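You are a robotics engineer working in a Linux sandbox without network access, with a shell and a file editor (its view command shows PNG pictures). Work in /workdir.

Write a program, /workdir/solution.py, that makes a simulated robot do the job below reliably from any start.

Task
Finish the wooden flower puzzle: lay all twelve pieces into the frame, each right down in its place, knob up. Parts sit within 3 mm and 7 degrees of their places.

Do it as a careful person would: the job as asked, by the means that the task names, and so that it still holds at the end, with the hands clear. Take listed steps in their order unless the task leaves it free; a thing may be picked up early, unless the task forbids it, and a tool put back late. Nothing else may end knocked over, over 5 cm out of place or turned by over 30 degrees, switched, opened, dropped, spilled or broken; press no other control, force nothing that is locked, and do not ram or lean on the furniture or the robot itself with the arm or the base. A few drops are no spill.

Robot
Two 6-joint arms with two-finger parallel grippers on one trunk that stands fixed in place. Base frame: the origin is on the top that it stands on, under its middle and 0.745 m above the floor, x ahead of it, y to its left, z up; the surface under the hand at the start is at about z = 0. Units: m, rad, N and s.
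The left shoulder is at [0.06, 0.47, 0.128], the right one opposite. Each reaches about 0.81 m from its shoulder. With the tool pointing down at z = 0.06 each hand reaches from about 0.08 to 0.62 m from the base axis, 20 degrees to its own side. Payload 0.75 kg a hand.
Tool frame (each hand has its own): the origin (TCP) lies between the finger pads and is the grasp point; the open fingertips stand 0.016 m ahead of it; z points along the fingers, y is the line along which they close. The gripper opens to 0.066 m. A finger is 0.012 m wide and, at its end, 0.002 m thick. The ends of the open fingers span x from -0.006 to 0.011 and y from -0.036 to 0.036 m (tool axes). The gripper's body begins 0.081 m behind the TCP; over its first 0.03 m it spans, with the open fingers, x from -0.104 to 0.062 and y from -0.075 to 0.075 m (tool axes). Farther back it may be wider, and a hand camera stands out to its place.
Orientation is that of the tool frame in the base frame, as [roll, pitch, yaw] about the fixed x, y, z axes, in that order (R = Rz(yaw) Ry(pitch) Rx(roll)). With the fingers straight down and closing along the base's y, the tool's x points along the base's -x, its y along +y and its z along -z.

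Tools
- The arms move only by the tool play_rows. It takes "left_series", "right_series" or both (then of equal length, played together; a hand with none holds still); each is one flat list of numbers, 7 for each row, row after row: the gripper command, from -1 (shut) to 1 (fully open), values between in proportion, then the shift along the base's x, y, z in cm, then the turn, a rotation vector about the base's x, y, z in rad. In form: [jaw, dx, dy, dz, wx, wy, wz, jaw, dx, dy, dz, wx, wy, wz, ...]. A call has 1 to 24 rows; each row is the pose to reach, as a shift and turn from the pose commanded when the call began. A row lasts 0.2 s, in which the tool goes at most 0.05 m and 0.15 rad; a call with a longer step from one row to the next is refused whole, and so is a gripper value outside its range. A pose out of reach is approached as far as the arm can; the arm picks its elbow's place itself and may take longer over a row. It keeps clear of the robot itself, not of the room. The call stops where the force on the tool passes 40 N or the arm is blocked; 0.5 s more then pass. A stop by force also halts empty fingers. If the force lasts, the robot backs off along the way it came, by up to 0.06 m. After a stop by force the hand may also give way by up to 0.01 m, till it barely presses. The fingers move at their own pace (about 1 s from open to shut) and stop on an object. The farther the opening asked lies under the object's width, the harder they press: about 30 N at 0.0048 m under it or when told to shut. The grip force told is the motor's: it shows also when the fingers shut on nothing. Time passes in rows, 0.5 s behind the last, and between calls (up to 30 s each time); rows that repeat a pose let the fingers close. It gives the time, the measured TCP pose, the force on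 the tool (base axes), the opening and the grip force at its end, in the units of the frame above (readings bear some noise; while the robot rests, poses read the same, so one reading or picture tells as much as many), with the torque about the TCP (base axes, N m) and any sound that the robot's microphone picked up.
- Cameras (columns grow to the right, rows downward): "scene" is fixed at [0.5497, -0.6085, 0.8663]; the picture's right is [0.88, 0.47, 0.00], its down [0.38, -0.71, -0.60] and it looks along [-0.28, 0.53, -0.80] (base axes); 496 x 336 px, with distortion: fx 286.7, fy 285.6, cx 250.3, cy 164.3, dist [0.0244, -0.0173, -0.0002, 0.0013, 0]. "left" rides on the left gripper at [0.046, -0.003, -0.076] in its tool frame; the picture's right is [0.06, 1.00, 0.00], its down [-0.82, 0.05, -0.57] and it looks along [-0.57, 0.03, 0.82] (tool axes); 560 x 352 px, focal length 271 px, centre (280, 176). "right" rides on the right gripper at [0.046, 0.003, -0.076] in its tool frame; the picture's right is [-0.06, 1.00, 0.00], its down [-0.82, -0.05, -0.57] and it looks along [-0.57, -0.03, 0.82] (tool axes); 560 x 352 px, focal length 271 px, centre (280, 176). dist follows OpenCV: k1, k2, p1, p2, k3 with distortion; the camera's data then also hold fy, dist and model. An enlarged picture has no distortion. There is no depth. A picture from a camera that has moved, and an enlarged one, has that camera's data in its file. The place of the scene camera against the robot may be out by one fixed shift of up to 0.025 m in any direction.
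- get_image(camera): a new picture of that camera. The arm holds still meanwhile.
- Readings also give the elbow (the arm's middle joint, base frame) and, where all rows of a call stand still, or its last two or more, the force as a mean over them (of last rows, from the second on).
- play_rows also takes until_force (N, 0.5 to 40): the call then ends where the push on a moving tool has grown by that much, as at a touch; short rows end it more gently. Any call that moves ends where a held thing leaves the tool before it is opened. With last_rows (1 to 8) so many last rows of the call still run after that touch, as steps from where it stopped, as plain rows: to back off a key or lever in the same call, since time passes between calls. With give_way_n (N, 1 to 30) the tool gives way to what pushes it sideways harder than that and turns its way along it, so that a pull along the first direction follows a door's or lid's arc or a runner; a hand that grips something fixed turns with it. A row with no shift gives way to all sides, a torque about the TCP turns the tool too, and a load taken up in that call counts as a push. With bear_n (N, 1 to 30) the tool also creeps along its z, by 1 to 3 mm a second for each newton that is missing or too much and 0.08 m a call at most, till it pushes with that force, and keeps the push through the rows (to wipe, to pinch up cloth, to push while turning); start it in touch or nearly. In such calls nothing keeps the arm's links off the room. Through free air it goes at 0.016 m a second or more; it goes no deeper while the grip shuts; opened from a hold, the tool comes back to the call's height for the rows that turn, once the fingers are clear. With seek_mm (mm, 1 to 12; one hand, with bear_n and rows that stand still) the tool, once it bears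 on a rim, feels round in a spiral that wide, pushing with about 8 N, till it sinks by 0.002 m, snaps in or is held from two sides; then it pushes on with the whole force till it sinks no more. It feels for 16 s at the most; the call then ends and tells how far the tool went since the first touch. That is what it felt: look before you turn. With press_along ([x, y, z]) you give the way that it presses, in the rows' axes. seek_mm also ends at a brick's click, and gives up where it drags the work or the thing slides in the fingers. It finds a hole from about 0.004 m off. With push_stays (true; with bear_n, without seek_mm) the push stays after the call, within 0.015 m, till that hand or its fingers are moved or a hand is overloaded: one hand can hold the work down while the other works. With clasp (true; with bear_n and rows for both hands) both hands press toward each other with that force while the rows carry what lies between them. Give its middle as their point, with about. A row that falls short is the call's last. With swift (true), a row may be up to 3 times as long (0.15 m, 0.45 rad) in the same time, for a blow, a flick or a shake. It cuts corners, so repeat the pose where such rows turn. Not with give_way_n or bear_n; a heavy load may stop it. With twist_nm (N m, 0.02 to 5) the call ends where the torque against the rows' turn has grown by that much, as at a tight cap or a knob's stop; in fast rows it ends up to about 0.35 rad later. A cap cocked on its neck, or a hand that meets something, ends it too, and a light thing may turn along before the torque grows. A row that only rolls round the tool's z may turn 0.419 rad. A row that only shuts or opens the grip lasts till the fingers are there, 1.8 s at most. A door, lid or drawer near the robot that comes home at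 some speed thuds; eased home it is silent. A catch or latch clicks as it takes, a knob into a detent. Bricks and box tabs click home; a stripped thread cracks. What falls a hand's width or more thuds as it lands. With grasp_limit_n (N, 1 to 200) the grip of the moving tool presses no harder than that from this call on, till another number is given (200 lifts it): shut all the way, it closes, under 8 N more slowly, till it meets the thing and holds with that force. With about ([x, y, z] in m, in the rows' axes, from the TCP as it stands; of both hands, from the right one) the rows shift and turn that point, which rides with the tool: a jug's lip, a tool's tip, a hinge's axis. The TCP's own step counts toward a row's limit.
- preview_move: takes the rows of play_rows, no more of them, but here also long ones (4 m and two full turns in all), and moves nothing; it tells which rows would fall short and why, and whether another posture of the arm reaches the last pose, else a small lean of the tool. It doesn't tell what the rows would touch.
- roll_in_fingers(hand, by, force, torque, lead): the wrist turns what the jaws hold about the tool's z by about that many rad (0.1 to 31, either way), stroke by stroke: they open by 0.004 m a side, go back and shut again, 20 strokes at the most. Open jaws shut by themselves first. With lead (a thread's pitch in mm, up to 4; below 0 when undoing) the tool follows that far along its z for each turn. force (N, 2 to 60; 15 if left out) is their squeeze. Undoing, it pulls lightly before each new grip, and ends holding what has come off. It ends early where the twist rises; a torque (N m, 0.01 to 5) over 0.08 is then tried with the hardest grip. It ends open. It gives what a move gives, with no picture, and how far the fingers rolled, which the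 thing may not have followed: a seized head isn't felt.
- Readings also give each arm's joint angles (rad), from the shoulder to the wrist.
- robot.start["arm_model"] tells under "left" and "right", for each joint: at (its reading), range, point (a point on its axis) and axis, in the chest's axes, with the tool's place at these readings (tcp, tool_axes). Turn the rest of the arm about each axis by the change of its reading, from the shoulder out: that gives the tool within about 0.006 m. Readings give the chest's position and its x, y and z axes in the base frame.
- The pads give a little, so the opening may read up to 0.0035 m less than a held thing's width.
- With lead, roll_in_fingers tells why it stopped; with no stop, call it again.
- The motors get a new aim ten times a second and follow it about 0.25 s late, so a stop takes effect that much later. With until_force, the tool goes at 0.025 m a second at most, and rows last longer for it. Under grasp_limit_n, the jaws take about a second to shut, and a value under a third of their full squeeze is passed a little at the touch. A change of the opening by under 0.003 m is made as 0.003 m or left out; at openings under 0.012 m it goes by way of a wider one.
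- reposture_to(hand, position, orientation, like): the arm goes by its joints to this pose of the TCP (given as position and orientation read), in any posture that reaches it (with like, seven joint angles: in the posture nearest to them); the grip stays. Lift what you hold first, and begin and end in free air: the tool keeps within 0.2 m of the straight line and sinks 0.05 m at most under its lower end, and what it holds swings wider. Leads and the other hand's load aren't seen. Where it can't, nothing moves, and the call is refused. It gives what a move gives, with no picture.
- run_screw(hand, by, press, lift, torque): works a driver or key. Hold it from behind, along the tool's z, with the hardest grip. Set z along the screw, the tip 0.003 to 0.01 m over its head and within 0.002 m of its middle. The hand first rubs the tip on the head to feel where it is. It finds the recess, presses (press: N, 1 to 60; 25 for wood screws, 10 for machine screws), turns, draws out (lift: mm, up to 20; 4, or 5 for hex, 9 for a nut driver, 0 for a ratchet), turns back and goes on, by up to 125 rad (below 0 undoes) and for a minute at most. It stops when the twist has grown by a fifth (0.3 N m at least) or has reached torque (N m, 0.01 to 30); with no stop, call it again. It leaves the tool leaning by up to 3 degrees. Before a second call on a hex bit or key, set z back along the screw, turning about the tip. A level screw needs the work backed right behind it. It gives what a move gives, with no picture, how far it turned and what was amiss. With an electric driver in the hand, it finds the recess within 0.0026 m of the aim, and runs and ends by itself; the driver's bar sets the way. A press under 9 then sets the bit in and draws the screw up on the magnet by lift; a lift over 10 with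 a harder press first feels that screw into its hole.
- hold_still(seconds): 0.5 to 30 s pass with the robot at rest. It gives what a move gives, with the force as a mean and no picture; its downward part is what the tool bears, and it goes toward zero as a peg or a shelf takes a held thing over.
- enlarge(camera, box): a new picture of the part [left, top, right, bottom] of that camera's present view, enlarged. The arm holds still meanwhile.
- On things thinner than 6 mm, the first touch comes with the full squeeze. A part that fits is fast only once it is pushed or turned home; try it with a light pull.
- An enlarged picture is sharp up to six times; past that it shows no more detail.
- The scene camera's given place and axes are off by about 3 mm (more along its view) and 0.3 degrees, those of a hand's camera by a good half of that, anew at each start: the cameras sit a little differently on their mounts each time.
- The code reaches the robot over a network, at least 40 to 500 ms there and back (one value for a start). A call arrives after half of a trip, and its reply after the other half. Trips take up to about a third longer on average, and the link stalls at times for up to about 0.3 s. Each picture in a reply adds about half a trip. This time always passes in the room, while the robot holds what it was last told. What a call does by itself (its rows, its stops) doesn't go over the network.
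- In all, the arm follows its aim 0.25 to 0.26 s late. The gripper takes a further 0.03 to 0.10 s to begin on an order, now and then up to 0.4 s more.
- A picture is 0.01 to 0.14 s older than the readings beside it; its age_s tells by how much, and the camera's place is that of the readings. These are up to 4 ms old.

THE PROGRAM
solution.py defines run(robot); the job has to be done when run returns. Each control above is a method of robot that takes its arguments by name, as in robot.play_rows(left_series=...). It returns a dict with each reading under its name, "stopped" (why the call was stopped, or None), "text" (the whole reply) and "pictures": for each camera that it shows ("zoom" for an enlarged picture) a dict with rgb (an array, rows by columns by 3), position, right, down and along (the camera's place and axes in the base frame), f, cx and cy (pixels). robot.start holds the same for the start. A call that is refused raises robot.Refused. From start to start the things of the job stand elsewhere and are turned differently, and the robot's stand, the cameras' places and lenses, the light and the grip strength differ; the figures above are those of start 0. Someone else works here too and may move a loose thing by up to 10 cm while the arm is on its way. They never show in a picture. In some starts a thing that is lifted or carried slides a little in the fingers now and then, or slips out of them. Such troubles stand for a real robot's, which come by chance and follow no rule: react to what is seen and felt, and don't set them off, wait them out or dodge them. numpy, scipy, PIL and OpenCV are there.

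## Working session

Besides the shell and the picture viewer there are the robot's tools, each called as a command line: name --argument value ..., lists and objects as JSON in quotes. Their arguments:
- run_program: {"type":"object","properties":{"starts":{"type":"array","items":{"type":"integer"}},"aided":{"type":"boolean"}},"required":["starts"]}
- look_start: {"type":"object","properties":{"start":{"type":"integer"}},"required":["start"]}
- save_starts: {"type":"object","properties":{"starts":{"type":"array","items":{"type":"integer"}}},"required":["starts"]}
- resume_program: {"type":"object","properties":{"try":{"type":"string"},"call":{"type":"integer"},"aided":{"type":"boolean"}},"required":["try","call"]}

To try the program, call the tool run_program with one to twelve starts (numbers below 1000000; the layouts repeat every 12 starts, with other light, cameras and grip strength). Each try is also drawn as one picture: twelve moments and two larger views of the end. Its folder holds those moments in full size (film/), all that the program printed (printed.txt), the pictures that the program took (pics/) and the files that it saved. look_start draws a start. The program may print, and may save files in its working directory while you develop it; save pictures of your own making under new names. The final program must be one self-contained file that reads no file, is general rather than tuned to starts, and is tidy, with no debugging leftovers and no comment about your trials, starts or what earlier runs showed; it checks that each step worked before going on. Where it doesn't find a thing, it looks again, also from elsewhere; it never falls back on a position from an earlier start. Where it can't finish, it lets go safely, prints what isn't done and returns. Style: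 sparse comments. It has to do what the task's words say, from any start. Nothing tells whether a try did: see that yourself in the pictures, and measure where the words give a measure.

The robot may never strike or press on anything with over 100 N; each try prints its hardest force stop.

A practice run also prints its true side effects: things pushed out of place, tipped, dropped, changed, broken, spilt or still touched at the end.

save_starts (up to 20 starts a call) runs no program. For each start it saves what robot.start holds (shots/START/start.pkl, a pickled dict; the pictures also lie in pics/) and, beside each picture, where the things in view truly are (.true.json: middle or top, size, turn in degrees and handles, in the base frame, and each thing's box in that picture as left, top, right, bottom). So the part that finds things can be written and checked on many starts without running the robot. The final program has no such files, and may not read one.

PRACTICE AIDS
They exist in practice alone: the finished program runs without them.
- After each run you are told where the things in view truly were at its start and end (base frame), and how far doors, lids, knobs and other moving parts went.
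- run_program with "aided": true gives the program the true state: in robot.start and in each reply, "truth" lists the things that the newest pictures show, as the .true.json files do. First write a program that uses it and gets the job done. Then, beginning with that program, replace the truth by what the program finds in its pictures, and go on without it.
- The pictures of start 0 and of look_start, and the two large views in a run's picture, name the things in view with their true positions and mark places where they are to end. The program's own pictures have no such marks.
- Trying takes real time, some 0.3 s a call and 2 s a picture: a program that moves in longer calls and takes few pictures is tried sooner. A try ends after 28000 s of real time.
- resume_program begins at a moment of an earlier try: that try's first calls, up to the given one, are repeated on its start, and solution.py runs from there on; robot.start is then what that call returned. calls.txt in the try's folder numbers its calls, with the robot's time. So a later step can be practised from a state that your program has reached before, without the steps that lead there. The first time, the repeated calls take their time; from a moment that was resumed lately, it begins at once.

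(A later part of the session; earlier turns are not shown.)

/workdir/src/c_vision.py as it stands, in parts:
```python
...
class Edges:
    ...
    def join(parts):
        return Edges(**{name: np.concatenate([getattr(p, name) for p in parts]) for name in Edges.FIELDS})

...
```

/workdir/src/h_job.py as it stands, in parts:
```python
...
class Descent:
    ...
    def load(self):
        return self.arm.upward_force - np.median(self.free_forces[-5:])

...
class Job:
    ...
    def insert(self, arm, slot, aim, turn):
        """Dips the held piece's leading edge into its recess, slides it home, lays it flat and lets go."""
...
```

run_program --starts '[100,101,102,103,104,105,106,107,108,109,110,111]'

```text
start 100: the program ran to its end; ended at 1329 s after 1105 calls; force stops 0; side effects: none; picture: runs/029_start100/film.png
truly, at the start (base frame, m): puzzle frame middle [0.33, 0.08, 0.009], turned -90.0 degrees; yellow petal piece middle [0.482, 0.283, 0.022], turned -166.0 degrees; yellow petal piece middle [0.356, 0.318, 0.022], turned -156.0 degrees; yellow petal piece middle [0.276, 0.514, 0.02], turned -17.0 degrees; yellow petal piece middle [0.429, -0.283, 0.022], turned 110.0 degrees; yellow petal piece middle [0.355, -0.305, 0.022], turned -78.0 degrees; yellow petal piece middle [0.083, -0.185, 0.014], turned 129.0 degrees; orange middle piece middle [0.35, -0.145, 0.022], turned -80.0 degrees; large leaf piece middle [0.357, 0.407, 0.022], turned -65.0 degrees; long leaf piece middle [0.406, -0.092, 0.022], turned -176.0 degrees; broad leaf piece middle [0.281, -0.271, 0.022], turned -143.0 degrees; small leaf piece middle [0.275, 0.376, 0.022], turned 91.0 degrees; brown stalk piece middle [0.45, 0.5, 0.022], turned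 101.0 degrees; yellow t-shirt middle [0.305, -0.486, 0.028], its own corners (two of the hem, then the upper outer ends) [[0.242, -0.468, 0.002], [0.271, -0.555, 0.002], [0.301, -0.582, 0.001], [0.261, -0.404, 0.001]], the middle of its top edge [0.405, -0.507, 0.002], 20% lying open; puzzle pieces board middle [0.35, -0.215, 0.004], turned -90.0 degrees; puzzle parts board middle [0.35, 0.388, 0.004], turned -86.0 degrees
truly, at the end (base frame, m): puzzle frame middle [0.323, 0.078, 0.009], turned -92.0 degrees; yellow petal piece middle [0.382, 0.035, 0.027], turned 50.0 degrees; yellow petal piece middle [0.318, 0.012, 0.027], turned 170.0 degrees; yellow petal piece middle [0.344, 0.042, 0.027], turned 111.0 degrees; yellow petal piece middle [0.371, -0.033, 0.027], turned -70.0 degrees; yellow petal piece middle [0.332, -0.026, 0.027], turned -130.0 degrees; yellow petal piece middle [0.396, -0.002, 0.027], turned -10.0 degrees; orange middle piece middle [0.357, 0.004, 0.027], turned 109.0 degrees; large leaf piece middle [0.25, 0.102, 0.027], turned -100.0 degrees; long leaf piece middle [0.329, 0.179, 0.027], turned 16.0 degrees; broad leaf piece middle [0.356, 0.118, 0.027], turned -12.0 degrees; small leaf piece middle [0.281, 0.045, 0.027], turned -112.0 degrees; brown stalk piece middle [0.286, 0.139, 0.027], turned -53.0 degrees; yellow t-shirt middle [0.305, -0.486, 0.028], its own corners (two of the hem, then the upper outer ends) [[0.242, -0.468, 0.002], [0.271, -0.555, 0.002], [0.301, -0.582, 0.001], [0.261, -0.404, 0.001]], the middle of its top edge [0.405, -0.507, 0.002], 20% lying open; puzzle parts board middle [0.35, 0.388, 0.004], turned -86.0 degrees; puzzle pieces board middle [0.35, -0.215, 0.004], turned -90.0 degrees
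Setback: the long leaf is not under the hand
Setback: the long leaf is not where it was
All twelve pieces lie in their places.

start 101: the program ran to its end; ended at 1325 s after 1013 calls; force stops 0; side effects: none; picture: runs/029_start101/film.png
truly, at the start (base frame, m): puzzle frame middle [0.331, -0.028, 0.009], turned -86.0 degrees; yellow petal piece middle [0.434, 0.226, 0.022], turned -102.0 degrees; yellow petal piece middle [0.342, 0.173, 0.022], turned -120.0 degrees; yellow petal piece middle [0.208, 0.35, 0.017], turned 129.0 degrees; yellow petal piece middle [0.433, -0.358, 0.022], turned -152.0 degrees; yellow petal piece middle [0.322, -0.431, 0.022], turned -84.0 degrees; yellow petal piece middle [0.252, -0.322, 0.022], turned 63.0 degrees; orange middle piece middle [0.35, -0.245, 0.022], turned -80.0 degrees; large leaf piece middle [0.316, 0.339, 0.022], turned 45.0 degrees; long leaf piece middle [0.469, -0.289, 0.022], turned -15.0 degrees; broad leaf piece middle [0.145, -0.327, 0.014], turned 52.0 degrees; small leaf piece middle [0.132, 0.246, 0.014], turned -3.0 degrees; brown stalk piece middle [0.484, 0.356, 0.021], turned 23.0 degrees; puzzle parts board middle [0.352, 0.282, 0.004], turned -89.0 degrees; puzzle pieces board middle [0.35, -0.315, 0.004], turned -90.0 degrees
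truly, at the end (base frame, m): puzzle frame middle [0.332, -0.029, 0.009], turned -84.0 degrees; yellow petal piece middle [0.357, -0.062, 0.027], turned 118.0 degrees; yellow petal piece middle [0.396, -0.063, 0.027], turned 57.0 degrees; yellow petal piece middle [0.336, -0.095, 0.027], turned 178.0 degrees; yellow petal piece middle [0.414, -0.098, 0.027], turned -3.0 degrees; yellow petal piece middle [0.393, -0.132, 0.027], turned -63.0 degrees; yellow petal piece middle [0.354, -0.13, 0.027], turned -123.0 degrees; orange middle piece middle [0.376, -0.097, 0.027], turned 116.0 degrees; large leaf piece middle [0.257, -0.014, 0.027], turned -93.0 degrees; broad leaf piece middle [0.359, 0.015, 0.027], turned -4.0 degrees; small leaf piece middle [0.294, -0.067, 0.027], turned -105.0 degrees; brown stalk piece middle [0.287, 0.027, 0.027], turned -45.0 degrees; puzzle pieces board middle [0.35, -0.315, 0.004], turned -90.0 degrees; puzzle parts board middle [0.352, 0.282, 0.004], turned -89.0 degrees; yellow t-shirt middle [0.305, -0.586, 0.028], its own corners (two of the hem, then the upper outer ends) [[0.242, -0.568, 0.002], [0.271, -0.655, 0.002], [0.301, -0.682, 0.001], [0.261, -0.504, 0.001]], the middle of its top edge [0.405, -0.607, 0.002], 20% lying open
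All twelve pieces lie in their places.

start 102: the program ran to its end; ended at 1654 s after 1161 calls; force stops 0; side effects: none; picture: runs/029_start102/film.png
truly, at the start (base frame, m): puzzle frame middle [0.342, -0.009, 0.009], turned -7.0 degrees; yellow petal piece middle [0.46, 0.182, 0.022], turned -24.0 degrees; yellow petal piece middle [0.384, 0.237, 0.022], turned -177.0 degrees; yellow petal piece middle [0.207, 0.341, 0.014], turned -41.0 degrees; yellow petal piece middle [0.483, -0.447, 0.019], turned -18.0 degrees; yellow petal piece middle [0.354, -0.403, 0.022], turned -57.0 degrees; yellow petal piece middle [0.242, -0.254, 0.022], turned 47.0 degrees; orange middle piece middle [0.378, -0.18, 0.019], turned 47.0 degrees; large leaf piece middle [0.318, 0.321, 0.022], turned 96.0 degrees; long leaf piece middle [0.465, -0.252, 0.022], turned -178.0 degrees; broad leaf piece middle [0.225, -0.34, 0.022], turned 150.0 degrees; small leaf piece middle [0.232, 0.271, 0.022], turned -47.0 degrees; brown stalk piece middle [0.479, 0.364, 0.022], turned -44.0 degrees; puzzle parts board middle [0.349, 0.281, 0.004], turned -93.0 degrees; puzzle pieces board middle [0.35, -0.315, 0.004], turned -90.0 degrees
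truly, at the end (base frame, m): puzzle frame middle [0.34, -0.013, 0.009], turned -8.0 degrees; yellow petal piece middle [0.428, 0.051, 0.027], turned 74.0 degrees; yellow petal piece middle [0.378, 0.003, 0.027], turned -168.0 degrees; yellow petal piece middle [0.455, 0.022, 0.027], turned 14.0 degrees; yellow petal piece middle [0.389, 0.041, 0.027], turned 132.0 degrees; yellow petal piece middle [0.405, -0.025, 0.027], turned -106.0 degrees; yellow petal piece middle [0.444, -0.016, 0.027], turned -46.0 degrees; orange middle piece middle [0.417, 0.012, 0.027], turned 14.0 degrees; large leaf piece middle [0.308, -0.083, 0.027], turned -16.0 degrees; long leaf piece middle [0.241, 0.005, 0.027], turned 100.0 degrees; broad leaf piece middle [0.304, 0.024, 0.027], turned 72.0 degrees; small leaf piece middle [0.368, -0.059, 0.027], turned -28.0 degrees; brown stalk piece middle [0.275, -0.042, 0.027], turned 31.0 degrees; puzzle pieces board middle [0.35, -0.315, 0.004], turned -90.0 degrees; puzzle parts board middle [0.349, 0.281, 0.004], turned -93.0 degrees; yellow t-shirt middle [0.305, -0.586, 0.028], its own corners (two of the hem, then the upper outer ends) [[0.242, -0.568, 0.002], [0.271, -0.655, 0.002], [0.301, -0.682, 0.001], [0.261, -0.504, 0.001]], the middle of its top edge [0.405, -0.607, 0.002], 20% lying open
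All twelve pieces lie in their places.

start 103: the program ran to its end; ended at 1636 s after 1505 calls; force stops 0; side effects: none; picture: runs/029_start103/film.png
truly, at the start (base frame, m): puzzle frame middle [0.326, -0.016, 0.009], turned -87.0 degrees; yellow petal piece middle [0.472, 0.172, 0.019], turned 103.0 degrees; yellow petal piece middle [0.356, 0.186, 0.022], turned -31.0 degrees; yellow petal piece middle [0.236, 0.321, 0.022], turned -23.0 degrees; yellow petal piece middle [0.469, -0.394, 0.022], turned -30.0 degrees; yellow petal piece middle [0.361, -0.368, 0.022], turned -4.0 degrees; yellow petal piece middle [0.262, -0.311, 0.022], turned 23.0 degrees; orange middle piece middle [0.348, -0.23, 0.022], turned -101.0 degrees; large leaf piece middle [0.346, 0.336, 0.022], turned -64.0 degrees; long leaf piece middle [0.48, -0.32, 0.022], turned 175.0 degrees; broad leaf piece middle [0.206, -0.382, 0.018], turned -160.0 degrees; small leaf piece middle [0.257, 0.244, 0.022], turned 71.0 degrees; brown stalk piece middle [0.418, 0.321, 0.022], turned -84.0 degrees; puzzle parts board middle [0.334, 0.282, 0.004], turned -89.0 degrees; puzzle pieces board middle [0.356, -0.333, 0.004], turned -89.0 degrees
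truly, at the end (base frame, m): puzzle frame middle [0.322, -0.008, 0.009], turned -88.0 degrees; yellow petal piece middle [0.384, -0.046, 0.027], turned 54.0 degrees; yellow petal piece middle [0.345, -0.042, 0.027], turned 114.0 degrees; yellow petal piece middle [0.321, -0.074, 0.027], turned 173.0 degrees; yellow petal piece middle [0.377, -0.115, 0.027], turned -65.0 degrees; yellow petal piece middle [0.337, -0.111, 0.027], turned -126.0 degrees; yellow petal piece middle [0.4, -0.082, 0.027], turned -5.0 degrees; orange middle piece middle [0.36, -0.08, 0.027], turned 175.0 degrees; large leaf piece middle [0.247, 0.011, 0.027], turned -96.0 degrees; long leaf piece middle [0.32, 0.093, 0.027], turned 20.0 degrees; broad leaf piece middle [0.352, 0.034, 0.027], turned -8.0 degrees; small leaf piece middle [0.282, -0.044, 0.027], turned -108.0 degrees; brown stalk piece middle [0.28, 0.05, 0.027], turned -49.0 degrees; puzzle pieces board middle [0.356, -0.333, 0.004], turned -89.0 degrees; puzzle parts board middle [0.334, 0.282, 0.004], turned -89.0 degrees; yellow t-shirt middle [0.305, -0.586, 0.028], its own corners (two of the hem, then the upper outer ends) [[0.242, -0.568, 0.002], [0.271, -0.655, 0.002], [0.301, -0.682, 0.001], [0.261, -0.504, 0.001]], the middle of its top edge [0.405, -0.607, 0.002], 20% lying open
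Setback: the petal is not under the hand
Setback: the petal is not where it was
All twelve pieces lie in their places.

start 104: the program ran to its end; ended at 1462 s after 1210 calls; force stops 0; side effects: none; picture: runs/029_start104/film.png
truly, at the start (base frame, m): puzzle frame middle [0.341, -0.006, 0.009], turned 17.0 degrees; yellow petal piece middle [0.46, 0.185, 0.022], turned -27.0 degrees; yellow petal piece middle [0.378, 0.241, 0.022], turned -156.0 degrees; yellow petal piece middle [0.267, 0.398, 0.022], turned 36.0 degrees; yellow petal piece middle [0.428, -0.398, 0.022], turned 167.0 degrees; yellow petal piece middle [0.386, -0.31, 0.022], turned 24.0 degrees; yellow petal piece middle [0.269, -0.262, 0.022], turned -110.0 degrees; orange middle piece middle [0.356, -0.2, 0.022], turned -144.0 degrees; large leaf piece middle [0.381, 0.363, 0.022], turned 74.0 degrees; long leaf piece middle [0.469, -0.297, 0.022], turned -165.0 degrees; broad leaf piece middle [0.204, -0.394, 0.014], turned -67.0 degrees; small leaf piece middle [0.263, 0.276, 0.022], turned 4.0 degrees; brown stalk piece middle [0.49, 0.341, 0.02], turned 30.0 degrees; puzzle parts board middle [0.35, 0.275, 0.004], turned -90.0 degrees; puzzle pieces board middle [0.35, -0.315, 0.004], turned -90.0 degrees
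truly, at the end (base frame, m): puzzle frame middle [0.339, 0.0, 0.009], turned 18.0 degrees; yellow petal piece middle [0.427, 0.081, 0.027], turned 41.0 degrees; yellow petal piece middle [0.434, 0.043, 0.027], turned -21.0 degrees; yellow petal piece middle [0.39, 0.095, 0.027], turned 100.0 degrees; yellow petal piece middle [0.36, 0.07, 0.027], turned 160.0 degrees; yellow petal piece middle [0.403, 0.017, 0.027], turned -81.0 degrees; yellow petal piece middle [0.366, 0.031, 0.027], turned -140.0 degrees; orange middle piece middle [0.397, 0.057, 0.027], turned -140.0 degrees; large leaf piece middle [0.341, -0.077, 0.027], turned 10.0 degrees; long leaf piece middle [0.242, -0.028, 0.027], turned 126.0 degrees; broad leaf piece middle [0.291, 0.018, 0.027], turned 98.0 degrees; small leaf piece middle [0.384, -0.029, 0.027], turned -2.0 degrees; brown stalk piece middle [0.295, -0.056, 0.027], turned 57.0 degrees; puzzle pieces board middle [0.35, -0.315, 0.004], turned -90.0 degrees; puzzle parts board middle [0.35, 0.275, 0.004], turned -90.0 degrees; yellow t-shirt middle [0.305, -0.586, 0.028], its own corners (two of the hem, then the upper outer ends) [[0.242, -0.568, 0.002], [0.271, -0.655, 0.002], [0.301, -0.682, 0.001], [0.261, -0.504, 0.001]], the middle of its top edge [0.405, -0.607, 0.002], 20% lying open
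Setback: the petal is not where it was
Setback: the middle is not under the hand
All twelve pieces lie in their places.

start 105: the program ran to its end; ended at 1277 s after 1127 calls; force stops 0; side effects: none; picture: runs/029_start105/film.png
truly, at the start (base frame, m): puzzle frame middle [0.403, -0.021, 0.009], turned 12.0 degrees; yellow petal piece middle [0.446, 0.19, 0.022], turned 45.0 degrees; yellow petal piece middle [0.362, 0.221, 0.022], turned 1.0 degrees; yellow petal piece middle [0.212, 0.332, 0.018], turned 89.0 degrees; yellow petal piece middle [0.445, -0.414, 0.022], turned -56.0 degrees; yellow petal piece middle [0.342, -0.431, 0.022], turned 69.0 degrees; yellow petal piece middle [0.213, -0.259, 0.018], turned 145.0 degrees; orange middle piece middle [0.358, -0.297, 0.022], turned 147.0 degrees; large leaf piece middle [0.349, 0.375, 0.022], turned 104.0 degrees; long leaf piece middle [0.429, -0.266, 0.022], turned -115.0 degrees; broad leaf piece middle [0.206, -0.358, 0.018], turned 180.0 degrees; small leaf piece middle [0.249, 0.256, 0.022], turned 75.0 degrees; brown stalk piece middle [0.484, 0.288, 0.022], turned 37.0 degrees; puzzle parts board middle [0.356, 0.27, 0.004], turned -85.0 degrees; puzzle pieces board middle [0.35, -0.315, 0.004], turned -90.0 degrees
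truly, at the end (base frame, m): puzzle frame middle [0.404, -0.021, 0.009], turned 11.0 degrees; yellow petal piece middle [0.5, 0.051, 0.027], turned 33.0 degrees; yellow petal piece middle [0.465, 0.068, 0.027], turned 93.0 degrees; yellow petal piece middle [0.432, 0.047, 0.027], turned 154.0 degrees; yellow petal piece middle [0.434, 0.007, 0.027], turned -147.0 degrees; yellow petal piece middle [0.47, -0.01, 0.027], turned -85.0 degrees; yellow petal piece middle [0.502, 0.011, 0.027], turned -26.0 degrees; orange middle piece middle [0.468, 0.029, 0.027], turned 153.0 degrees; large leaf piece middle [0.397, -0.098, 0.027], turned 4.0 degrees; long leaf piece middle [0.304, -0.038, 0.027], turned 120.0 degrees; broad leaf piece middle [0.357, 0.002, 0.027], turned 91.0 degrees; small leaf piece middle [0.445, -0.054, 0.027], turned -9.0 degrees; brown stalk piece middle [0.354, -0.071, 0.027], turned 50.0 degrees; puzzle pieces board middle [0.35, -0.315, 0.004], turned -90.0 degrees; yellow t-shirt middle [0.305, -0.586, 0.028], its own corners (two of the hem, then the upper outer ends) [[0.242, -0.568, 0.002], [0.271, -0.655, 0.002], [0.301, -0.682, 0.001], [0.261, -0.504, 0.001]], the middle of its top edge [0.405, -0.607, 0.002], 20% lying open; puzzle parts board middle [0.356, 0.27, 0.004], turned -85.0 degrees
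Setback: the broad leaf is not where it was
Setback: the broad leaf is not where it was
All twelve pieces lie in their places.

start 106: the program ran to its end; ended at 1255 s after 957 calls; force stops 0; side effects: none; picture: runs/029_start106/film.png
truly, at the start (base frame, m): puzzle frame middle [0.318, -0.02, 0.009], turned -89.0 degrees; yellow petal piece middle [0.443, 0.198, 0.022], turned 43.0 degrees; yellow petal piece middle [0.359, 0.209, 0.022], turned -157.0 degrees; yellow petal piece middle [0.241, 0.389, 0.022], turned 71.0 degrees; yellow petal piece middle [0.468, -0.381, 0.022], turned 8.0 degrees; yellow petal piece middle [0.402, -0.427, 0.022], turned 89.0 degrees; yellow petal piece middle [0.154, -0.292, 0.014], turned 58.0 degrees; orange middle piece middle [0.363, -0.295, 0.022], turned -87.0 degrees; large leaf piece middle [0.381, 0.336, 0.022], turned 67.0 degrees; long leaf piece middle [0.442, -0.3, 0.022], turned -154.0 degrees; broad leaf piece middle [0.268, -0.367, 0.022], turned -108.0 degrees; small leaf piece middle [0.272, 0.263, 0.022], turned 72.0 degrees; brown stalk piece middle [0.487, 0.331, 0.02], turned 117.0 degrees; puzzle parts board middle [0.355, 0.279, 0.004], turned -87.0 degrees; puzzle pieces board middle [0.35, -0.315, 0.004], turned -90.0 degrees
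truly, at the end (base frame, m): puzzle frame middle [0.315, -0.017, 0.009], turned -89.0 degrees; yellow petal piece middle [0.376, -0.056, 0.027], turned 53.0 degrees; yellow petal piece middle [0.314, -0.084, 0.027], turned 174.0 degrees; yellow petal piece middle [0.337, -0.052, 0.027], turned 113.0 degrees; yellow petal piece middle [0.392, -0.093, 0.027], turned -7.0 degrees; yellow petal piece middle [0.329, -0.12, 0.027], turned -127.0 degrees; yellow petal piece middle [0.368, -0.124, 0.027], turned -67.0 degrees; orange middle piece middle [0.353, -0.089, 0.027], turned 173.0 degrees; large leaf piece middle [0.241, 0.003, 0.027], turned -97.0 degrees; long leaf piece middle [0.316, 0.084, 0.027], turned 19.0 degrees; broad leaf piece middle [0.346, 0.025, 0.027], turned -9.0 degrees; small leaf piece middle [0.275, -0.052, 0.027], turned -109.0 degrees; brown stalk piece middle [0.275, 0.041, 0.027], turned -50.0 degrees; puzzle pieces board middle [0.35, -0.315, 0.004], turned -90.0 degrees; puzzle parts board middle [0.354, 0.279, 0.004], turned -87.0 degrees; yellow t-shirt middle [0.305, -0.586, 0.028], its own corners (two of the hem, then the upper outer ends) [[0.242, -0.568, 0.002], [0.271, -0.655, 0.002], [0.301, -0.682, 0.001], [0.261, -0.504, 0.001]], the middle of its top edge [0.405, -0.607, 0.002], 20% lying open
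Setback: the petal is not under the hand
Setback: the petal is not where it was
All twelve pieces lie in their places.

start 107: the program ran to its end; ended at 1588 s after 1243 calls; force stops 0; side effects: none; picture: runs/029_start107/film.png
truly, at the start (base frame, m): puzzle frame middle [0.323, -0.021, 0.009], turned -88.0 degrees; yellow petal piece middle [0.434, 0.189, 0.022], turned 40.0 degrees; yellow petal piece middle [0.35, 0.204, 0.022], turned -160.0 degrees; yellow petal piece middle [0.256, 0.4, 0.022], turned 30.0 degrees; yellow petal piece middle [0.433, -0.367, 0.022], turned -127.0 degrees; yellow petal piece middle [0.361, -0.424, 0.022], turned -28.0 degrees; yellow petal piece middle [0.161, -0.355, 0.014], turned -159.0 degrees; orange middle piece middle [0.354, -0.252, 0.022], turned -79.0 degrees; large leaf piece middle [0.321, 0.283, 0.022], turned 8.0 degrees; long leaf piece middle [0.433, -0.271, 0.022], turned -114.0 degrees; broad leaf piece middle [0.277, -0.385, 0.022], turned 111.0 degrees; small leaf piece middle [0.162, 0.29, 0.014], turned -82.0 degrees; brown stalk piece middle [0.399, 0.346, 0.022], turned -93.0 degrees; puzzle parts board middle [0.35, 0.275, 0.004], turned -90.0 degrees; puzzle pieces board middle [0.355, -0.322, 0.004], turned -89.0 degrees
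truly, at the end (base frame, m): puzzle frame middle [0.322, -0.017, 0.009], turned -87.0 degrees; yellow petal piece middle [0.345, -0.051, 0.027], turned 115.0 degrees; yellow petal piece middle [0.322, -0.083, 0.027], turned 175.0 degrees; yellow petal piece middle [0.384, -0.054, 0.027], turned 56.0 degrees; yellow petal piece middle [0.401, -0.091, 0.027], turned -5.0 degrees; yellow petal piece middle [0.378, -0.123, 0.027], turned -65.0 degrees; yellow petal piece middle [0.339, -0.119, 0.027], turned -125.0 degrees; orange middle piece middle [0.361, -0.088, 0.027], turned 175.0 degrees; large leaf piece middle [0.247, 0.001, 0.027], turned -95.0 degrees; long leaf piece middle [0.32, 0.084, 0.027], turned 21.0 degrees; broad leaf piece middle [0.351, 0.026, 0.027], turned -7.0 degrees; brown stalk piece middle [0.28, 0.041, 0.027], turned -48.0 degrees; puzzle pieces board middle [0.355, -0.322, 0.004], turned -89.0 degrees; puzzle parts board middle [0.35, 0.275, 0.004], turned -90.0 degrees; yellow t-shirt middle [0.305, -0.586, 0.028], its own corners (two of the hem, then the upper outer ends) [[0.242, -0.568, 0.002], [0.271, -0.655, 0.002], [0.301, -0.682, 0.001], [0.261, -0.504, 0.001]], the middle of its top edge [0.405, -0.607, 0.002], 20% lying open
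Setback: the small leaf is not where it was
Setback: the small leaf is not where it was
Setback: the small leaf is not where it was
Setback: the small leaf is not where it was
Setback: the small leaf is not where it was
Setback: the small leaf is not where it was
Not done: small leaf

start 108: the program ran to its end; ended at 1118 s after 1023 calls; force stops 0; side effects: none; picture: runs/029_start108/film.png
truly, at the start (base frame, m): puzzle frame middle [0.308, -0.021, 0.009], turned 162.0 degrees; yellow petal piece middle [0.463, 0.173, 0.022], turned 125.0 degrees; yellow petal piece middle [0.344, 0.272, 0.022], turned 84.0 degrees; yellow petal piece middle [0.192, 0.367, 0.019], turned -60.0 degrees; yellow petal piece middle [0.465, -0.424, 0.022], turned 158.0 degrees; yellow petal piece middle [0.354, -0.411, 0.022], turned 24.0 degrees; yellow petal piece middle [0.232, -0.272, 0.022], turned 174.0 degrees; orange middle piece middle [0.353, -0.3, 0.022], turned -80.0 degrees; large leaf piece middle [0.327, 0.386, 0.022], turned 124.0 degrees; long leaf piece middle [0.458, -0.295, 0.022], turned 151.0 degrees; broad leaf piece middle [0.202, -0.416, 0.018], turned -175.0 degrees; small leaf piece middle [0.253, 0.257, 0.022], turned -54.0 degrees; brown stalk piece middle [0.415, 0.319, 0.022], turned -80.0 degrees; puzzle parts board middle [0.333, 0.275, 0.004], turned -85.0 degrees; puzzle pieces board middle [0.35, -0.333, 0.004], turned -92.0 degrees
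truly, at the end (base frame, m): puzzle frame middle [0.303, -0.021, 0.009], turned 164.0 degrees; yellow petal piece middle [0.24, 0.001, 0.027], turned 66.0 degrees; yellow petal piece middle [0.263, -0.032, 0.027], turned 5.0 degrees; yellow petal piece middle [0.185, -0.04, 0.027], turned -174.0 degrees; yellow petal piece middle [0.208, -0.072, 0.027], turned -114.0 degrees; yellow petal piece middle [0.247, -0.068, 0.027], turned -54.0 degrees; yellow petal piece middle [0.201, -0.003, 0.027], turned 126.0 degrees; orange middle piece middle [0.223, -0.036, 0.027], turned 66.0 degrees; large leaf piece middle [0.345, 0.044, 0.027], turned 156.0 degrees; long leaf piece middle [0.399, -0.051, 0.027], turned -88.0 degrees; broad leaf piece middle [0.334, -0.062, 0.027], turned -115.0 degrees; small leaf piece middle [0.282, 0.029, 0.027], turned 144.0 degrees; brown stalk piece middle [0.371, 0.001, 0.027], turned -157.0 degrees; puzzle pieces board middle [0.35, -0.333, 0.004], turned -92.0 degrees; puzzle parts board middle [0.333, 0.275, 0.004], turned -85.0 degrees; yellow t-shirt middle [0.305, -0.586, 0.028], its own corners (two of the hem, then the upper outer ends) [[0.242, -0.568, 0.002], [0.271, -0.655, 0.002], [0.301, -0.682, 0.001], [0.261, -0.504, 0.001]], the middle of its top edge [0.405, -0.607, 0.002], 20% lying open
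All twelve pieces lie in their places.

start 109: the program ran to its end; ended at 1059 s after 935 calls; force stops 0; side effects: none; picture: runs/029_start109/film.png
truly, at the start (base frame, m): puzzle frame middle [0.354, -0.009, 0.009], turned -89.0 degrees; yellow petal piece middle [0.46, 0.185, 0.022], turned -115.0 degrees; yellow petal piece middle [0.357, 0.24, 0.022], turned 1.0 degrees; yellow petal piece middle [0.112, 0.242, 0.014], turned 118.0 degrees; yellow petal piece middle [0.471, -0.391, 0.022], turned -8.0 degrees; yellow petal piece middle [0.34, -0.44, 0.022], turned 59.0 degrees; yellow petal piece middle [0.228, -0.279, 0.022], turned 52.0 degrees; orange middle piece middle [0.372, -0.33, 0.022], turned -144.0 degrees; large leaf piece middle [0.355, 0.353, 0.022], turned 130.0 degrees; long leaf piece middle [0.482, -0.271, 0.019], turned -120.0 degrees; broad leaf piece middle [0.249, -0.388, 0.022], turned -38.0 degrees; small leaf piece middle [0.281, 0.245, 0.022], turned 165.0 degrees; brown stalk piece middle [0.435, 0.312, 0.022], turned -85.0 degrees; puzzle parts board middle [0.35, 0.275, 0.004], turned -90.0 degrees; puzzle pieces board middle [0.347, -0.329, 0.004], turned -89.0 degrees
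truly, at the end (base frame, m): puzzle frame middle [0.352, -0.006, 0.009], turned -89.0 degrees; yellow petal piece middle [0.373, -0.041, 0.027], turned 112.0 degrees; yellow petal piece middle [0.412, -0.046, 0.027], turned 53.0 degrees; yellow petal piece middle [0.403, -0.114, 0.027], turned -67.0 degrees; yellow petal piece middle [0.349, -0.073, 0.027], turned 172.0 degrees; yellow petal piece middle [0.364, -0.109, 0.027], turned -127.0 degrees; yellow petal piece middle [0.427, -0.082, 0.027], turned -7.0 degrees; orange middle piece middle [0.388, -0.079, 0.027], turned -127.0 degrees; large leaf piece middle [0.278, 0.015, 0.027], turned -98.0 degrees; long leaf piece middle [0.353, 0.095, 0.027], turned 18.0 degrees; broad leaf piece middle [0.383, 0.035, 0.027], turned -10.0 degrees; small leaf piece middle [0.311, -0.041, 0.027], turned -110.0 degrees; brown stalk piece middle [0.312, 0.053, 0.027], turned -50.0 degrees; puzzle pieces board middle [0.347, -0.329, 0.004], turned -89.0 degrees; puzzle parts board middle [0.35, 0.275, 0.004], turned -90.0 degrees; yellow t-shirt middle [0.305, -0.586, 0.028], its own corners (two of the hem, then the upper outer ends) [[0.242, -0.568, 0.002], [0.271, -0.655, 0.002], [0.301, -0.682, 0.001], [0.261, -0.504, 0.001]], the middle of its top edge [0.405, -0.607, 0.002], 20% lying open
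All twelve pieces lie in their places.

start 110: the program ran to its end; ended at 1511 s after 1043 calls; force stops 0; side effects: none; picture: runs/029_start110/film.png
truly, at the start (base frame, m): puzzle frame middle [0.334, -0.009, 0.009], turned -176.0 degrees; yellow petal piece middle [0.439, 0.213, 0.022], turned 81.0 degrees; yellow petal piece middle [0.36, 0.159, 0.022], turned 40.0 degrees; yellow petal piece middle [0.257, 0.384, 0.022], turned -71.0 degrees; yellow petal piece middle [0.485, -0.421, 0.019], turned 96.0 degrees; yellow petal piece middle [0.368, -0.377, 0.022], turned 103.0 degrees; yellow petal piece middle [0.23, -0.274, 0.022], turned 65.0 degrees; orange middle piece middle [0.35, -0.245, 0.022], turned -80.0 degrees; large leaf piece middle [0.394, 0.276, 0.022], turned 7.0 degrees; long leaf piece middle [0.454, -0.297, 0.022], turned 116.0 degrees; broad leaf piece middle [0.211, -0.404, 0.018], turned 110.0 degrees; small leaf piece middle [0.254, 0.243, 0.022], turned 70.0 degrees; brown stalk piece middle [0.457, 0.38, 0.022], turned -38.0 degrees; puzzle parts board middle [0.332, 0.279, 0.004], turned -90.0 degrees; puzzle pieces board middle [0.35, -0.315, 0.004], turned -90.0 degrees
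truly, at the end (base frame, m): puzzle frame middle [0.331, -0.011, 0.009], turned -177.0 degrees; yellow petal piece middle [0.264, -0.012, 0.027], turned 85.0 degrees; yellow petal piece middle [0.229, -0.029, 0.027], turned 144.0 degrees; yellow petal piece middle [0.297, -0.034, 0.027], turned 25.0 degrees; yellow petal piece middle [0.294, -0.074, 0.027], turned -34.0 degrees; yellow petal piece middle [0.225, -0.068, 0.027], turned -155.0 degrees; yellow petal piece middle [0.258, -0.091, 0.027], turned -95.0 degrees; orange middle piece middle [0.26, -0.052, 0.027], turned 145.0 degrees; large leaf piece middle [0.349, 0.064, 0.027], turned 175.0 degrees; long leaf piece middle [0.432, -0.008, 0.027], turned -68.0 degrees; broad leaf piece middle [0.374, -0.04, 0.027], turned -97.0 degrees; small leaf piece middle [0.295, 0.029, 0.027], turned 163.0 degrees; brown stalk piece middle [0.388, 0.032, 0.027], turned -138.0 degrees; puzzle pieces board middle [0.35, -0.315, 0.004], turned -90.0 degrees; puzzle parts board middle [0.332, 0.279, 0.004], turned -90.0 degrees; yellow t-shirt middle [0.305, -0.586, 0.028], its own corners (two of the hem, then the upper outer ends) [[0.242, -0.568, 0.002], [0.271, -0.655, 0.002], [0.301, -0.682, 0.001], [0.261, -0.504, 0.001]], the middle of its top edge [0.405, -0.607, 0.002], 20% lying open
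All twelve pieces lie in their places.

start 111: the program ran to its end; ended at 1372 s after 1138 calls; force stops 0; side effects: none; picture: runs/029_start111/film.png
truly, at the start (base frame, m): puzzle frame middle [0.371, -0.035, 0.009], turned 3.0 degrees; yellow petal piece middle [0.452, 0.213, 0.022], turned -3.0 degrees; yellow petal piece middle [0.348, 0.29, 0.022], turned 151.0 degrees; yellow petal piece middle [0.26, 0.369, 0.022], turned 91.0 degrees; yellow petal piece middle [0.419, -0.411, 0.022], turned 96.0 degrees; yellow petal piece middle [0.352, -0.34, 0.022], turned -3.0 degrees; yellow petal piece middle [0.233, -0.268, 0.022], turned 97.0 degrees; orange middle piece middle [0.327, -0.213, 0.022], turned 139.0 degrees; large leaf piece middle [0.342, 0.411, 0.02], turned 129.0 degrees; long leaf piece middle [0.438, -0.287, 0.022], turned -37.0 degrees; broad leaf piece middle [0.206, -0.358, 0.018], turned 46.0 degrees; brown stalk piece middle [0.462, 0.348, 0.021], turned -126.0 degrees; puzzle parts board middle [0.335, 0.279, 0.004], turned -90.0 degrees; puzzle pieces board middle [0.346, -0.305, 0.004], turned -88.0 degrees
truly, at the end (base frame, m): puzzle frame middle [0.368, -0.037, 0.009], turned 3.0 degrees; yellow petal piece middle [0.474, 0.02, 0.027], turned 25.0 degrees; yellow petal piece middle [0.441, 0.043, 0.027], turned 85.0 degrees; yellow petal piece middle [0.405, 0.026, 0.027], turned 146.0 degrees; yellow petal piece middle [0.47, -0.019, 0.027], turned -34.0 degrees; yellow petal piece middle [0.435, -0.036, 0.027], turned -95.0 degrees; yellow petal piece middle [0.402, -0.014, 0.027], turned -155.0 degrees; orange middle piece middle [0.438, 0.004, 0.027], turned 146.0 degrees; large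 leaf piece middle [0.351, -0.113, 0.027], turned -4.0 degrees; long leaf piece middle [0.268, -0.041, 0.027], turned 112.0 degrees; broad leaf piece middle [0.326, -0.008, 0.027], turned 83.0 degrees; small leaf piece middle [0.405, -0.076, 0.027], turned -17.0 degrees; brown stalk piece middle [0.311, -0.08, 0.027], turned 42.0 degrees; puzzle pieces board middle [0.346, -0.305, 0.004], turned -88.0 degrees; puzzle parts board middle [0.335, 0.279, 0.004], turned -90.0 degrees; yellow t-shirt middle [0.305, -0.586, 0.028], its own corners (two of the hem, then the upper outer ends) [[0.242, -0.568, 0.002], [0.271, -0.655, 0.002], [0.301, -0.682, 0.001], [0.261, -0.504, 0.001]], the middle of its top edge [0.405, -0.607, 0.002], 20% lying open
All twelve pieces lie in their places.
```

View /workdir/runs/029_start107/film.png

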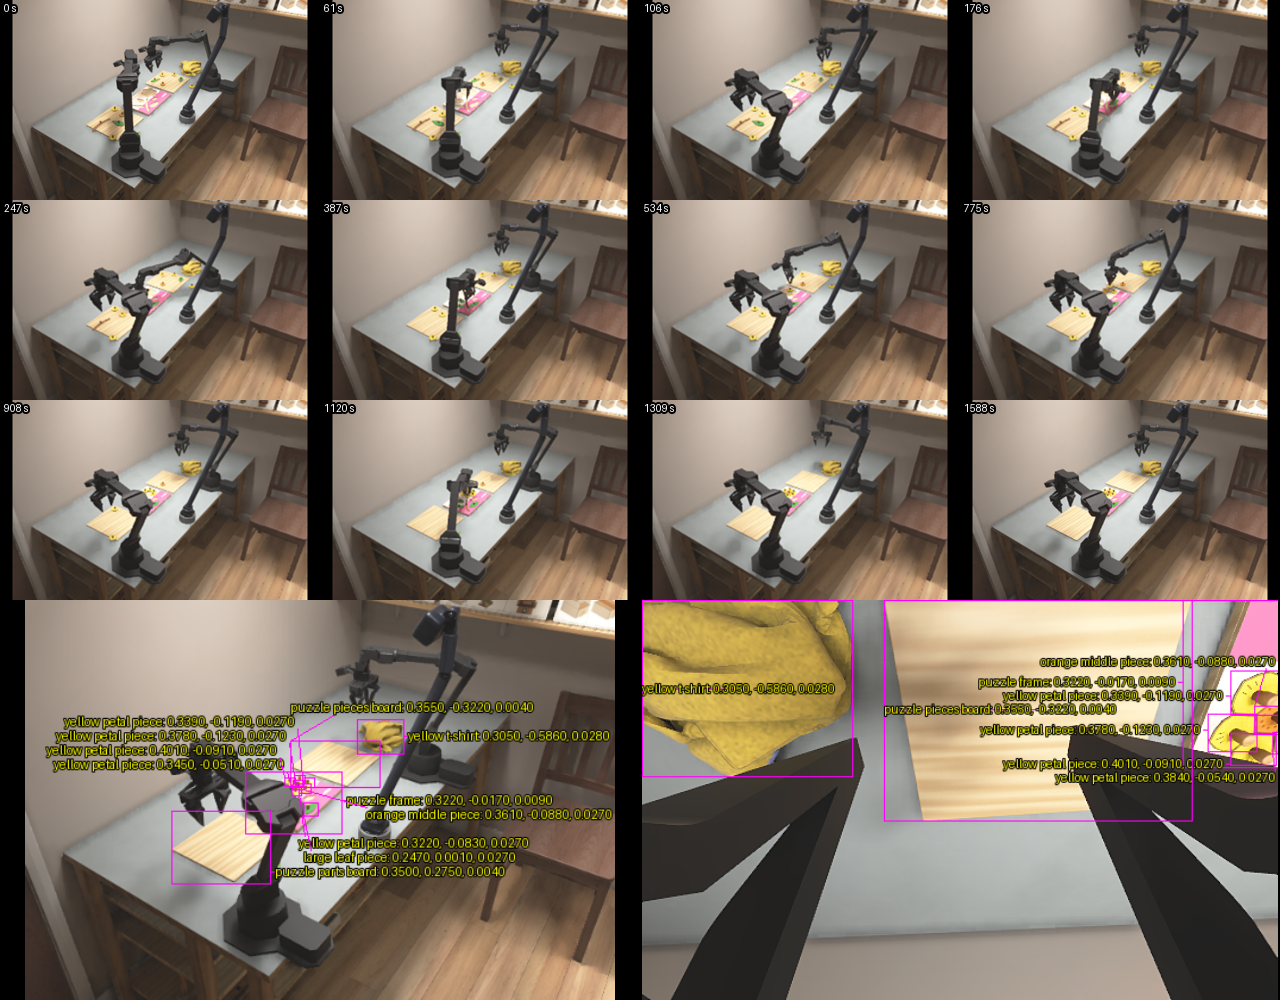

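View /workdir/runs/029_start101/film.png

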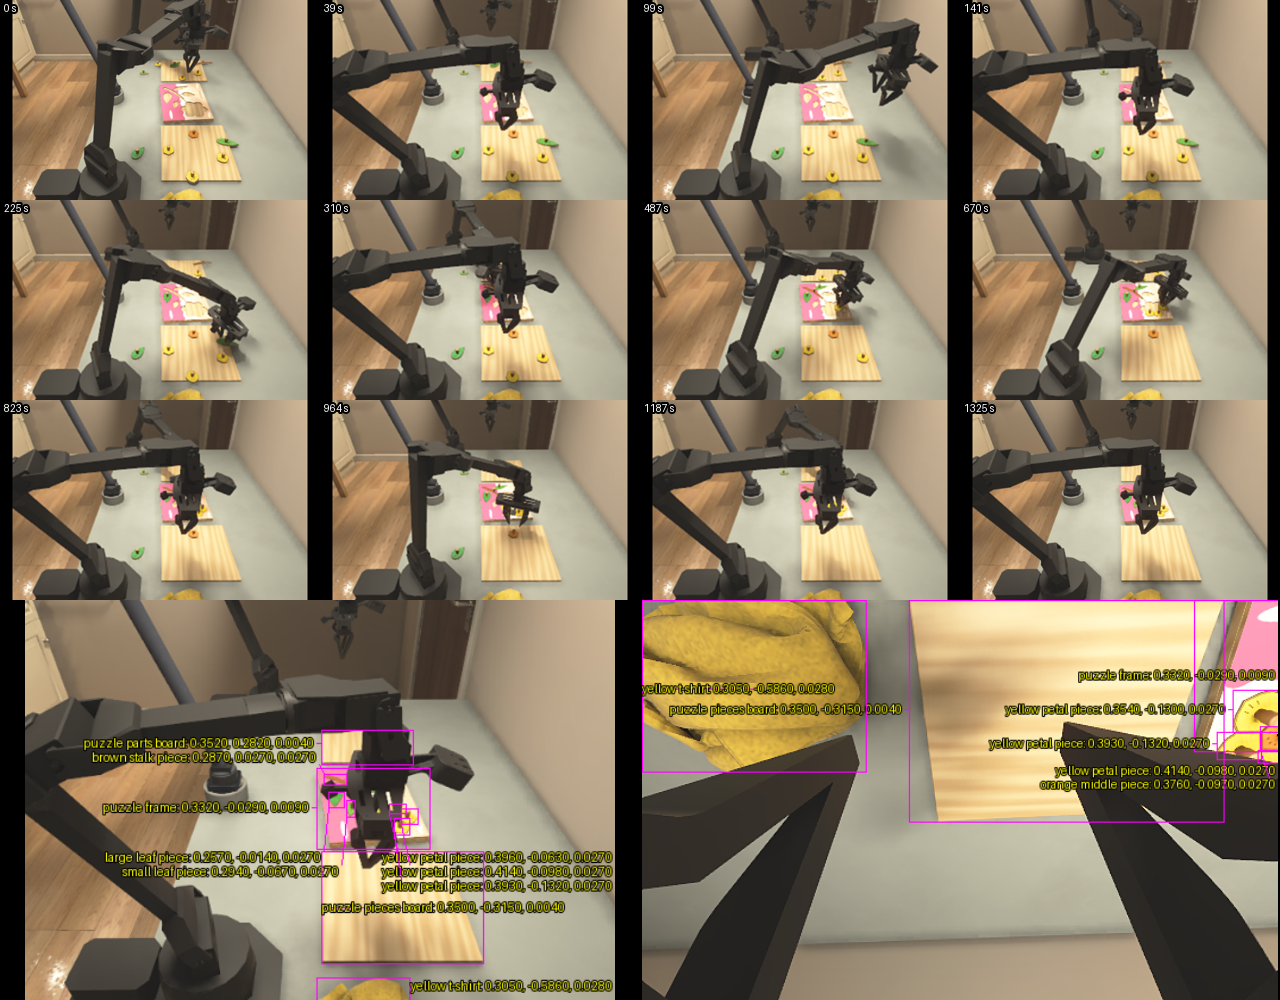

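```bash
cd /workdir; ls runs/029_start107 runs/029_start107/film; ls runs/029_start107/pics | wc -l; ls runs/029_start107/pics | tail -5; tail -5 runs/029_start107/calls.txt | cut -c1-250; cat dev/v1.py; cat dev/lib.py; df -h /workdir | tail -1
```

```text
runs/029_start107:
calls.txt
film
film.png
pics
printed.txt
solution.py

runs/029_start107/film:
00_0s.png
01_61s.png
02_106s.png
03_176s.png
04_247s.png
05_387s.png
06_534s.png
07_775s.png
08_908s.png
09_1120s.png
10_1309s.png
11_1588s.png
672
989_zoom.png
993_zoom.json
993_zoom.png
994_right.json
994_right.png
1239 1581.9 s enlarge
1240 1583.6 s play_rows
1241 1583.8 s get_image
1242 1584.3 s enlarge
1243 1588.3 s play_rows
import sys;sys.path.insert(0,'dev')
from lib import *
LOG=load(sys.argv[1])
ims=[]
k=float(sys.argv[4]) if len(sys.argv)>4 else 1
for i in map(int,sys.argv[2].split(',')):
    l=LOG[i];im=cv2.resize(l['rgb'],None,fx=k,fy=k,interpolation=cv2.INTER_CUBIC);cv2.putText(im,f"{i} {l['tag']} {l['side']}",(5,20),0,.6,(0,0,255),2);ims.append(im)
save(ims,int(sys.argv[3]) if len(sys.argv)>3 else 3)
import sys,glob,pickle,time,json
K=None
def note(*a): pass
def trace(*a): pass
exec(''.join(open(f).read() for f in sorted(glob.glob('/workdir/src/[a-h]_*.py'))))
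K=np.array([1,1,1,1e3,1e3,1e3])
np.set_printoptions(precision=2,suppress=True,linewidth=170)
def view_of(l): return View(l,l['camera'],l['mount'],l['opening'])
def draw(view,edges,T,img=None,col=(255,0,0),k=1):
    img=cv2.resize(view.rgb,None,fx=k,fy=k,interpolation=cv2.INTER_CUBIC) if img is None else img
    C=inv(view.camera)@T
    e=edges(inv(C)[:3,3]) if callable(edges) else edges
    for p in view.pixels(apply(C,e.first)):
        if np.abs(p).max()<5000: cv2.circle(img,tuple((((p+.5)*k-.5)*16).round().astype(int)),12,col,-1,cv2.LINE_AA,4)
    return img
def kind_of(name): return next(k for k in KINDS if k.name in name)
def scene_of(l):
    s=Scene();s.frame=l['frame']
    for slot,f in zip(s.slots,l['filled']): slot.filled=f
    s.loose=[Piece(kind_of(n),T,t) for n,T,t in l['loose']]
    return s
def save(ims,cols=3):
    ims=list(ims)
    while len(ims)%cols: ims.append(ims[0]*0)
    cv2.imwrite('/workdir/pics/sheet.png',np.vstack([np.hstack(ims[k:k+cols]) for k in range(0,len(ims),cols)])[...,::-1])
def agree_draw(view,edges,T,k=2,img=None,sigma=0.8,reach=2):
    img=cv2.resize(view.rgb,None,fx=k,fy=k,interpolation=cv2.INTER_CUBIC) if img is None else img
    C=inv(view.camera)@T;m=seen_from(edges,C)
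    r=responses(view,m,C,reach,sigma)
    if r is None: return img
    seen,X,across,offsets,resp=r
    off,q=nearest_peaks(offsets,resp,reach)
    a=q*np.exp(-(off/sigma)**2)
    for p,aa,qq in zip(view.pixels(X),a,q):
        col=(0,255,0) if aa>0.45 else (0,0,255) if qq>0.45 else (255,0,0)
        cv2.circle(img,tuple((((p+.5)*k-.5)*16).round().astype(int)),24,col,-1,cv2.LINE_AA,4)
    return img
class Entry(dict):
    def __missing__(s,k):
        if k=='rgb': return cv2.imdecode(np.frombuffer(s['png'],'u1'),1)
        raise KeyError(k)
def load(run):
    if not run.startswith('runs'): run=glob.glob(f'/workdir/runs/{run}')[0]
    out=[];f=open(run+'/log.pkl','rb')
    while True:
        try: e=pickle.load(f)
        except Exception: return out
        if isinstance(e,tuple): return e[2]
        out.append(Entry(e))
/dev/vda        252G  6.5G   75G   8% /
```

```bash
cd /workdir && cat runs/029_start107/pics/994_right.json; cat > dev/fp.py <<'EOF'
import sys,glob,json,cv2,numpy as np,re
def pics(run):
    d=glob.glob('/workdir/runs/'+run)[0];out=[]
    for f in glob.glob(d+'/pics/*.png'):
        n=int(re.match(r'\d+',f.split('/')[-1]).group());out.append((n,f,json.load(open(f[:-4]+'.json'))))
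    return sorted(out,key=lambda x:x[0])
def sheet(items,cols=4,k=0.6):
    ims=[]
    for n,f,j in items:
        im=cv2.resize(cv2.imread(f),(int(560*k),int(352*k)),interpolation=cv2.INTER_AREA);cv2.putText(im,f.split('/')[-1][:-4],(5,16),0,.5,(255,0,0),2);ims.append(im)
    while len(ims)%cols: ims.append(ims[0]*0)
    cv2.imwrite('/workdir/pics/sheet.png',np.vstack([np.hstack(ims[k:k+cols]) for k in range(0,len(ims),cols)]))
if __name__=='__main__':
    P=pics(sys.argv[1]);w=[int(v) for v in sys.argv[2].split(',')]
    sheet([p for p in P if p[0] in w],int(sys.argv[3]),float(sys.argv[4]))
EOF
python - <<'EOF'
import sys;sys.path.insert(0,'/workdir/dev')
from fp import *
P=pics('029_start107')
print(' '.join(f"{n}{f.split('_')[-1][0]}({j['position'][0]*1000:.0f},{j['position'][1]*1000:.0f},{j['position'][2]*1000:.0f})" for n,f,j in P if 'left' in f and j['position'][1]>0.15))
EOF
```

```text
{"position": [0.375, -0.0461, 0.1678], "right": [0.9857, -0.1289, -0.1081], "down": [-0.0536, -0.8498, 0.5245], "along": [-0.1595, -0.5111, -0.8446], "f": 271.0, "cx": 280.0, "cy": 176.0, "age_s": 0.028}61l(186,181,324) 64l(344,181,323) 66l(422,311,323) 69l(332,339,324) 71l(288,488,327) 74l(163,308,321) 77l(308,323,183) 80l(289,314,180) 277l(365,351,182) 689l(319,240,176) 760l(216,418,188) 899l(401,215,183) 1077l(202,208,328) 1079l(362,209,328) 1081l(441,344,326) 1083l(353,368,320) 1085l(309,516,324) 1087l(182,339,319) 1091l(149,337,183) 1094l(132,321,180) 1097l(175,344,177) 1099l(154,336,292) 1105l(435,277,317) 1107l(350,308,319) 1109l(304,454,323) 1111l(174,275,322) 1154l(240,211,319) 1156l(399,210,317) 1158l(476,339,316) 1160l(385,373,320) 1162l(339,521,320) 1164l(215,344,318) 1191l(182,182,319) 1193l(338,175,320) 1195l(421,310,326) 1197l(336,341,326) 1199l(289,489,327) 1201l(164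,306,320) 1235l(470,268,318) 1237l(383,297,317) 1239l(336,444,321) 1241l(207,267,320) 1272l(186,196,318) 1274l(348,194,323) 1276l(423,323,323) 1278l(337,354,323) 1280l(295,502,327) 1282l(167,323,322)
```

```bash
cd /workdir && python dev/fp.py 029_start107 61,74,1077,1087,1091,1094,1097,1099,1111,1164,1201,1282 3 0.8; ls runs/029_start107/pics | grep -E '^109[0-9]'
```

```text
1091_left.json
1091_left.png
1092_zoom.json
1092_zoom.png
1094_left.json
1094_left.png
1095_zoom.json
1095_zoom.png
1097_left.json
1097_left.png
1099_left.json
1099_left.png
```

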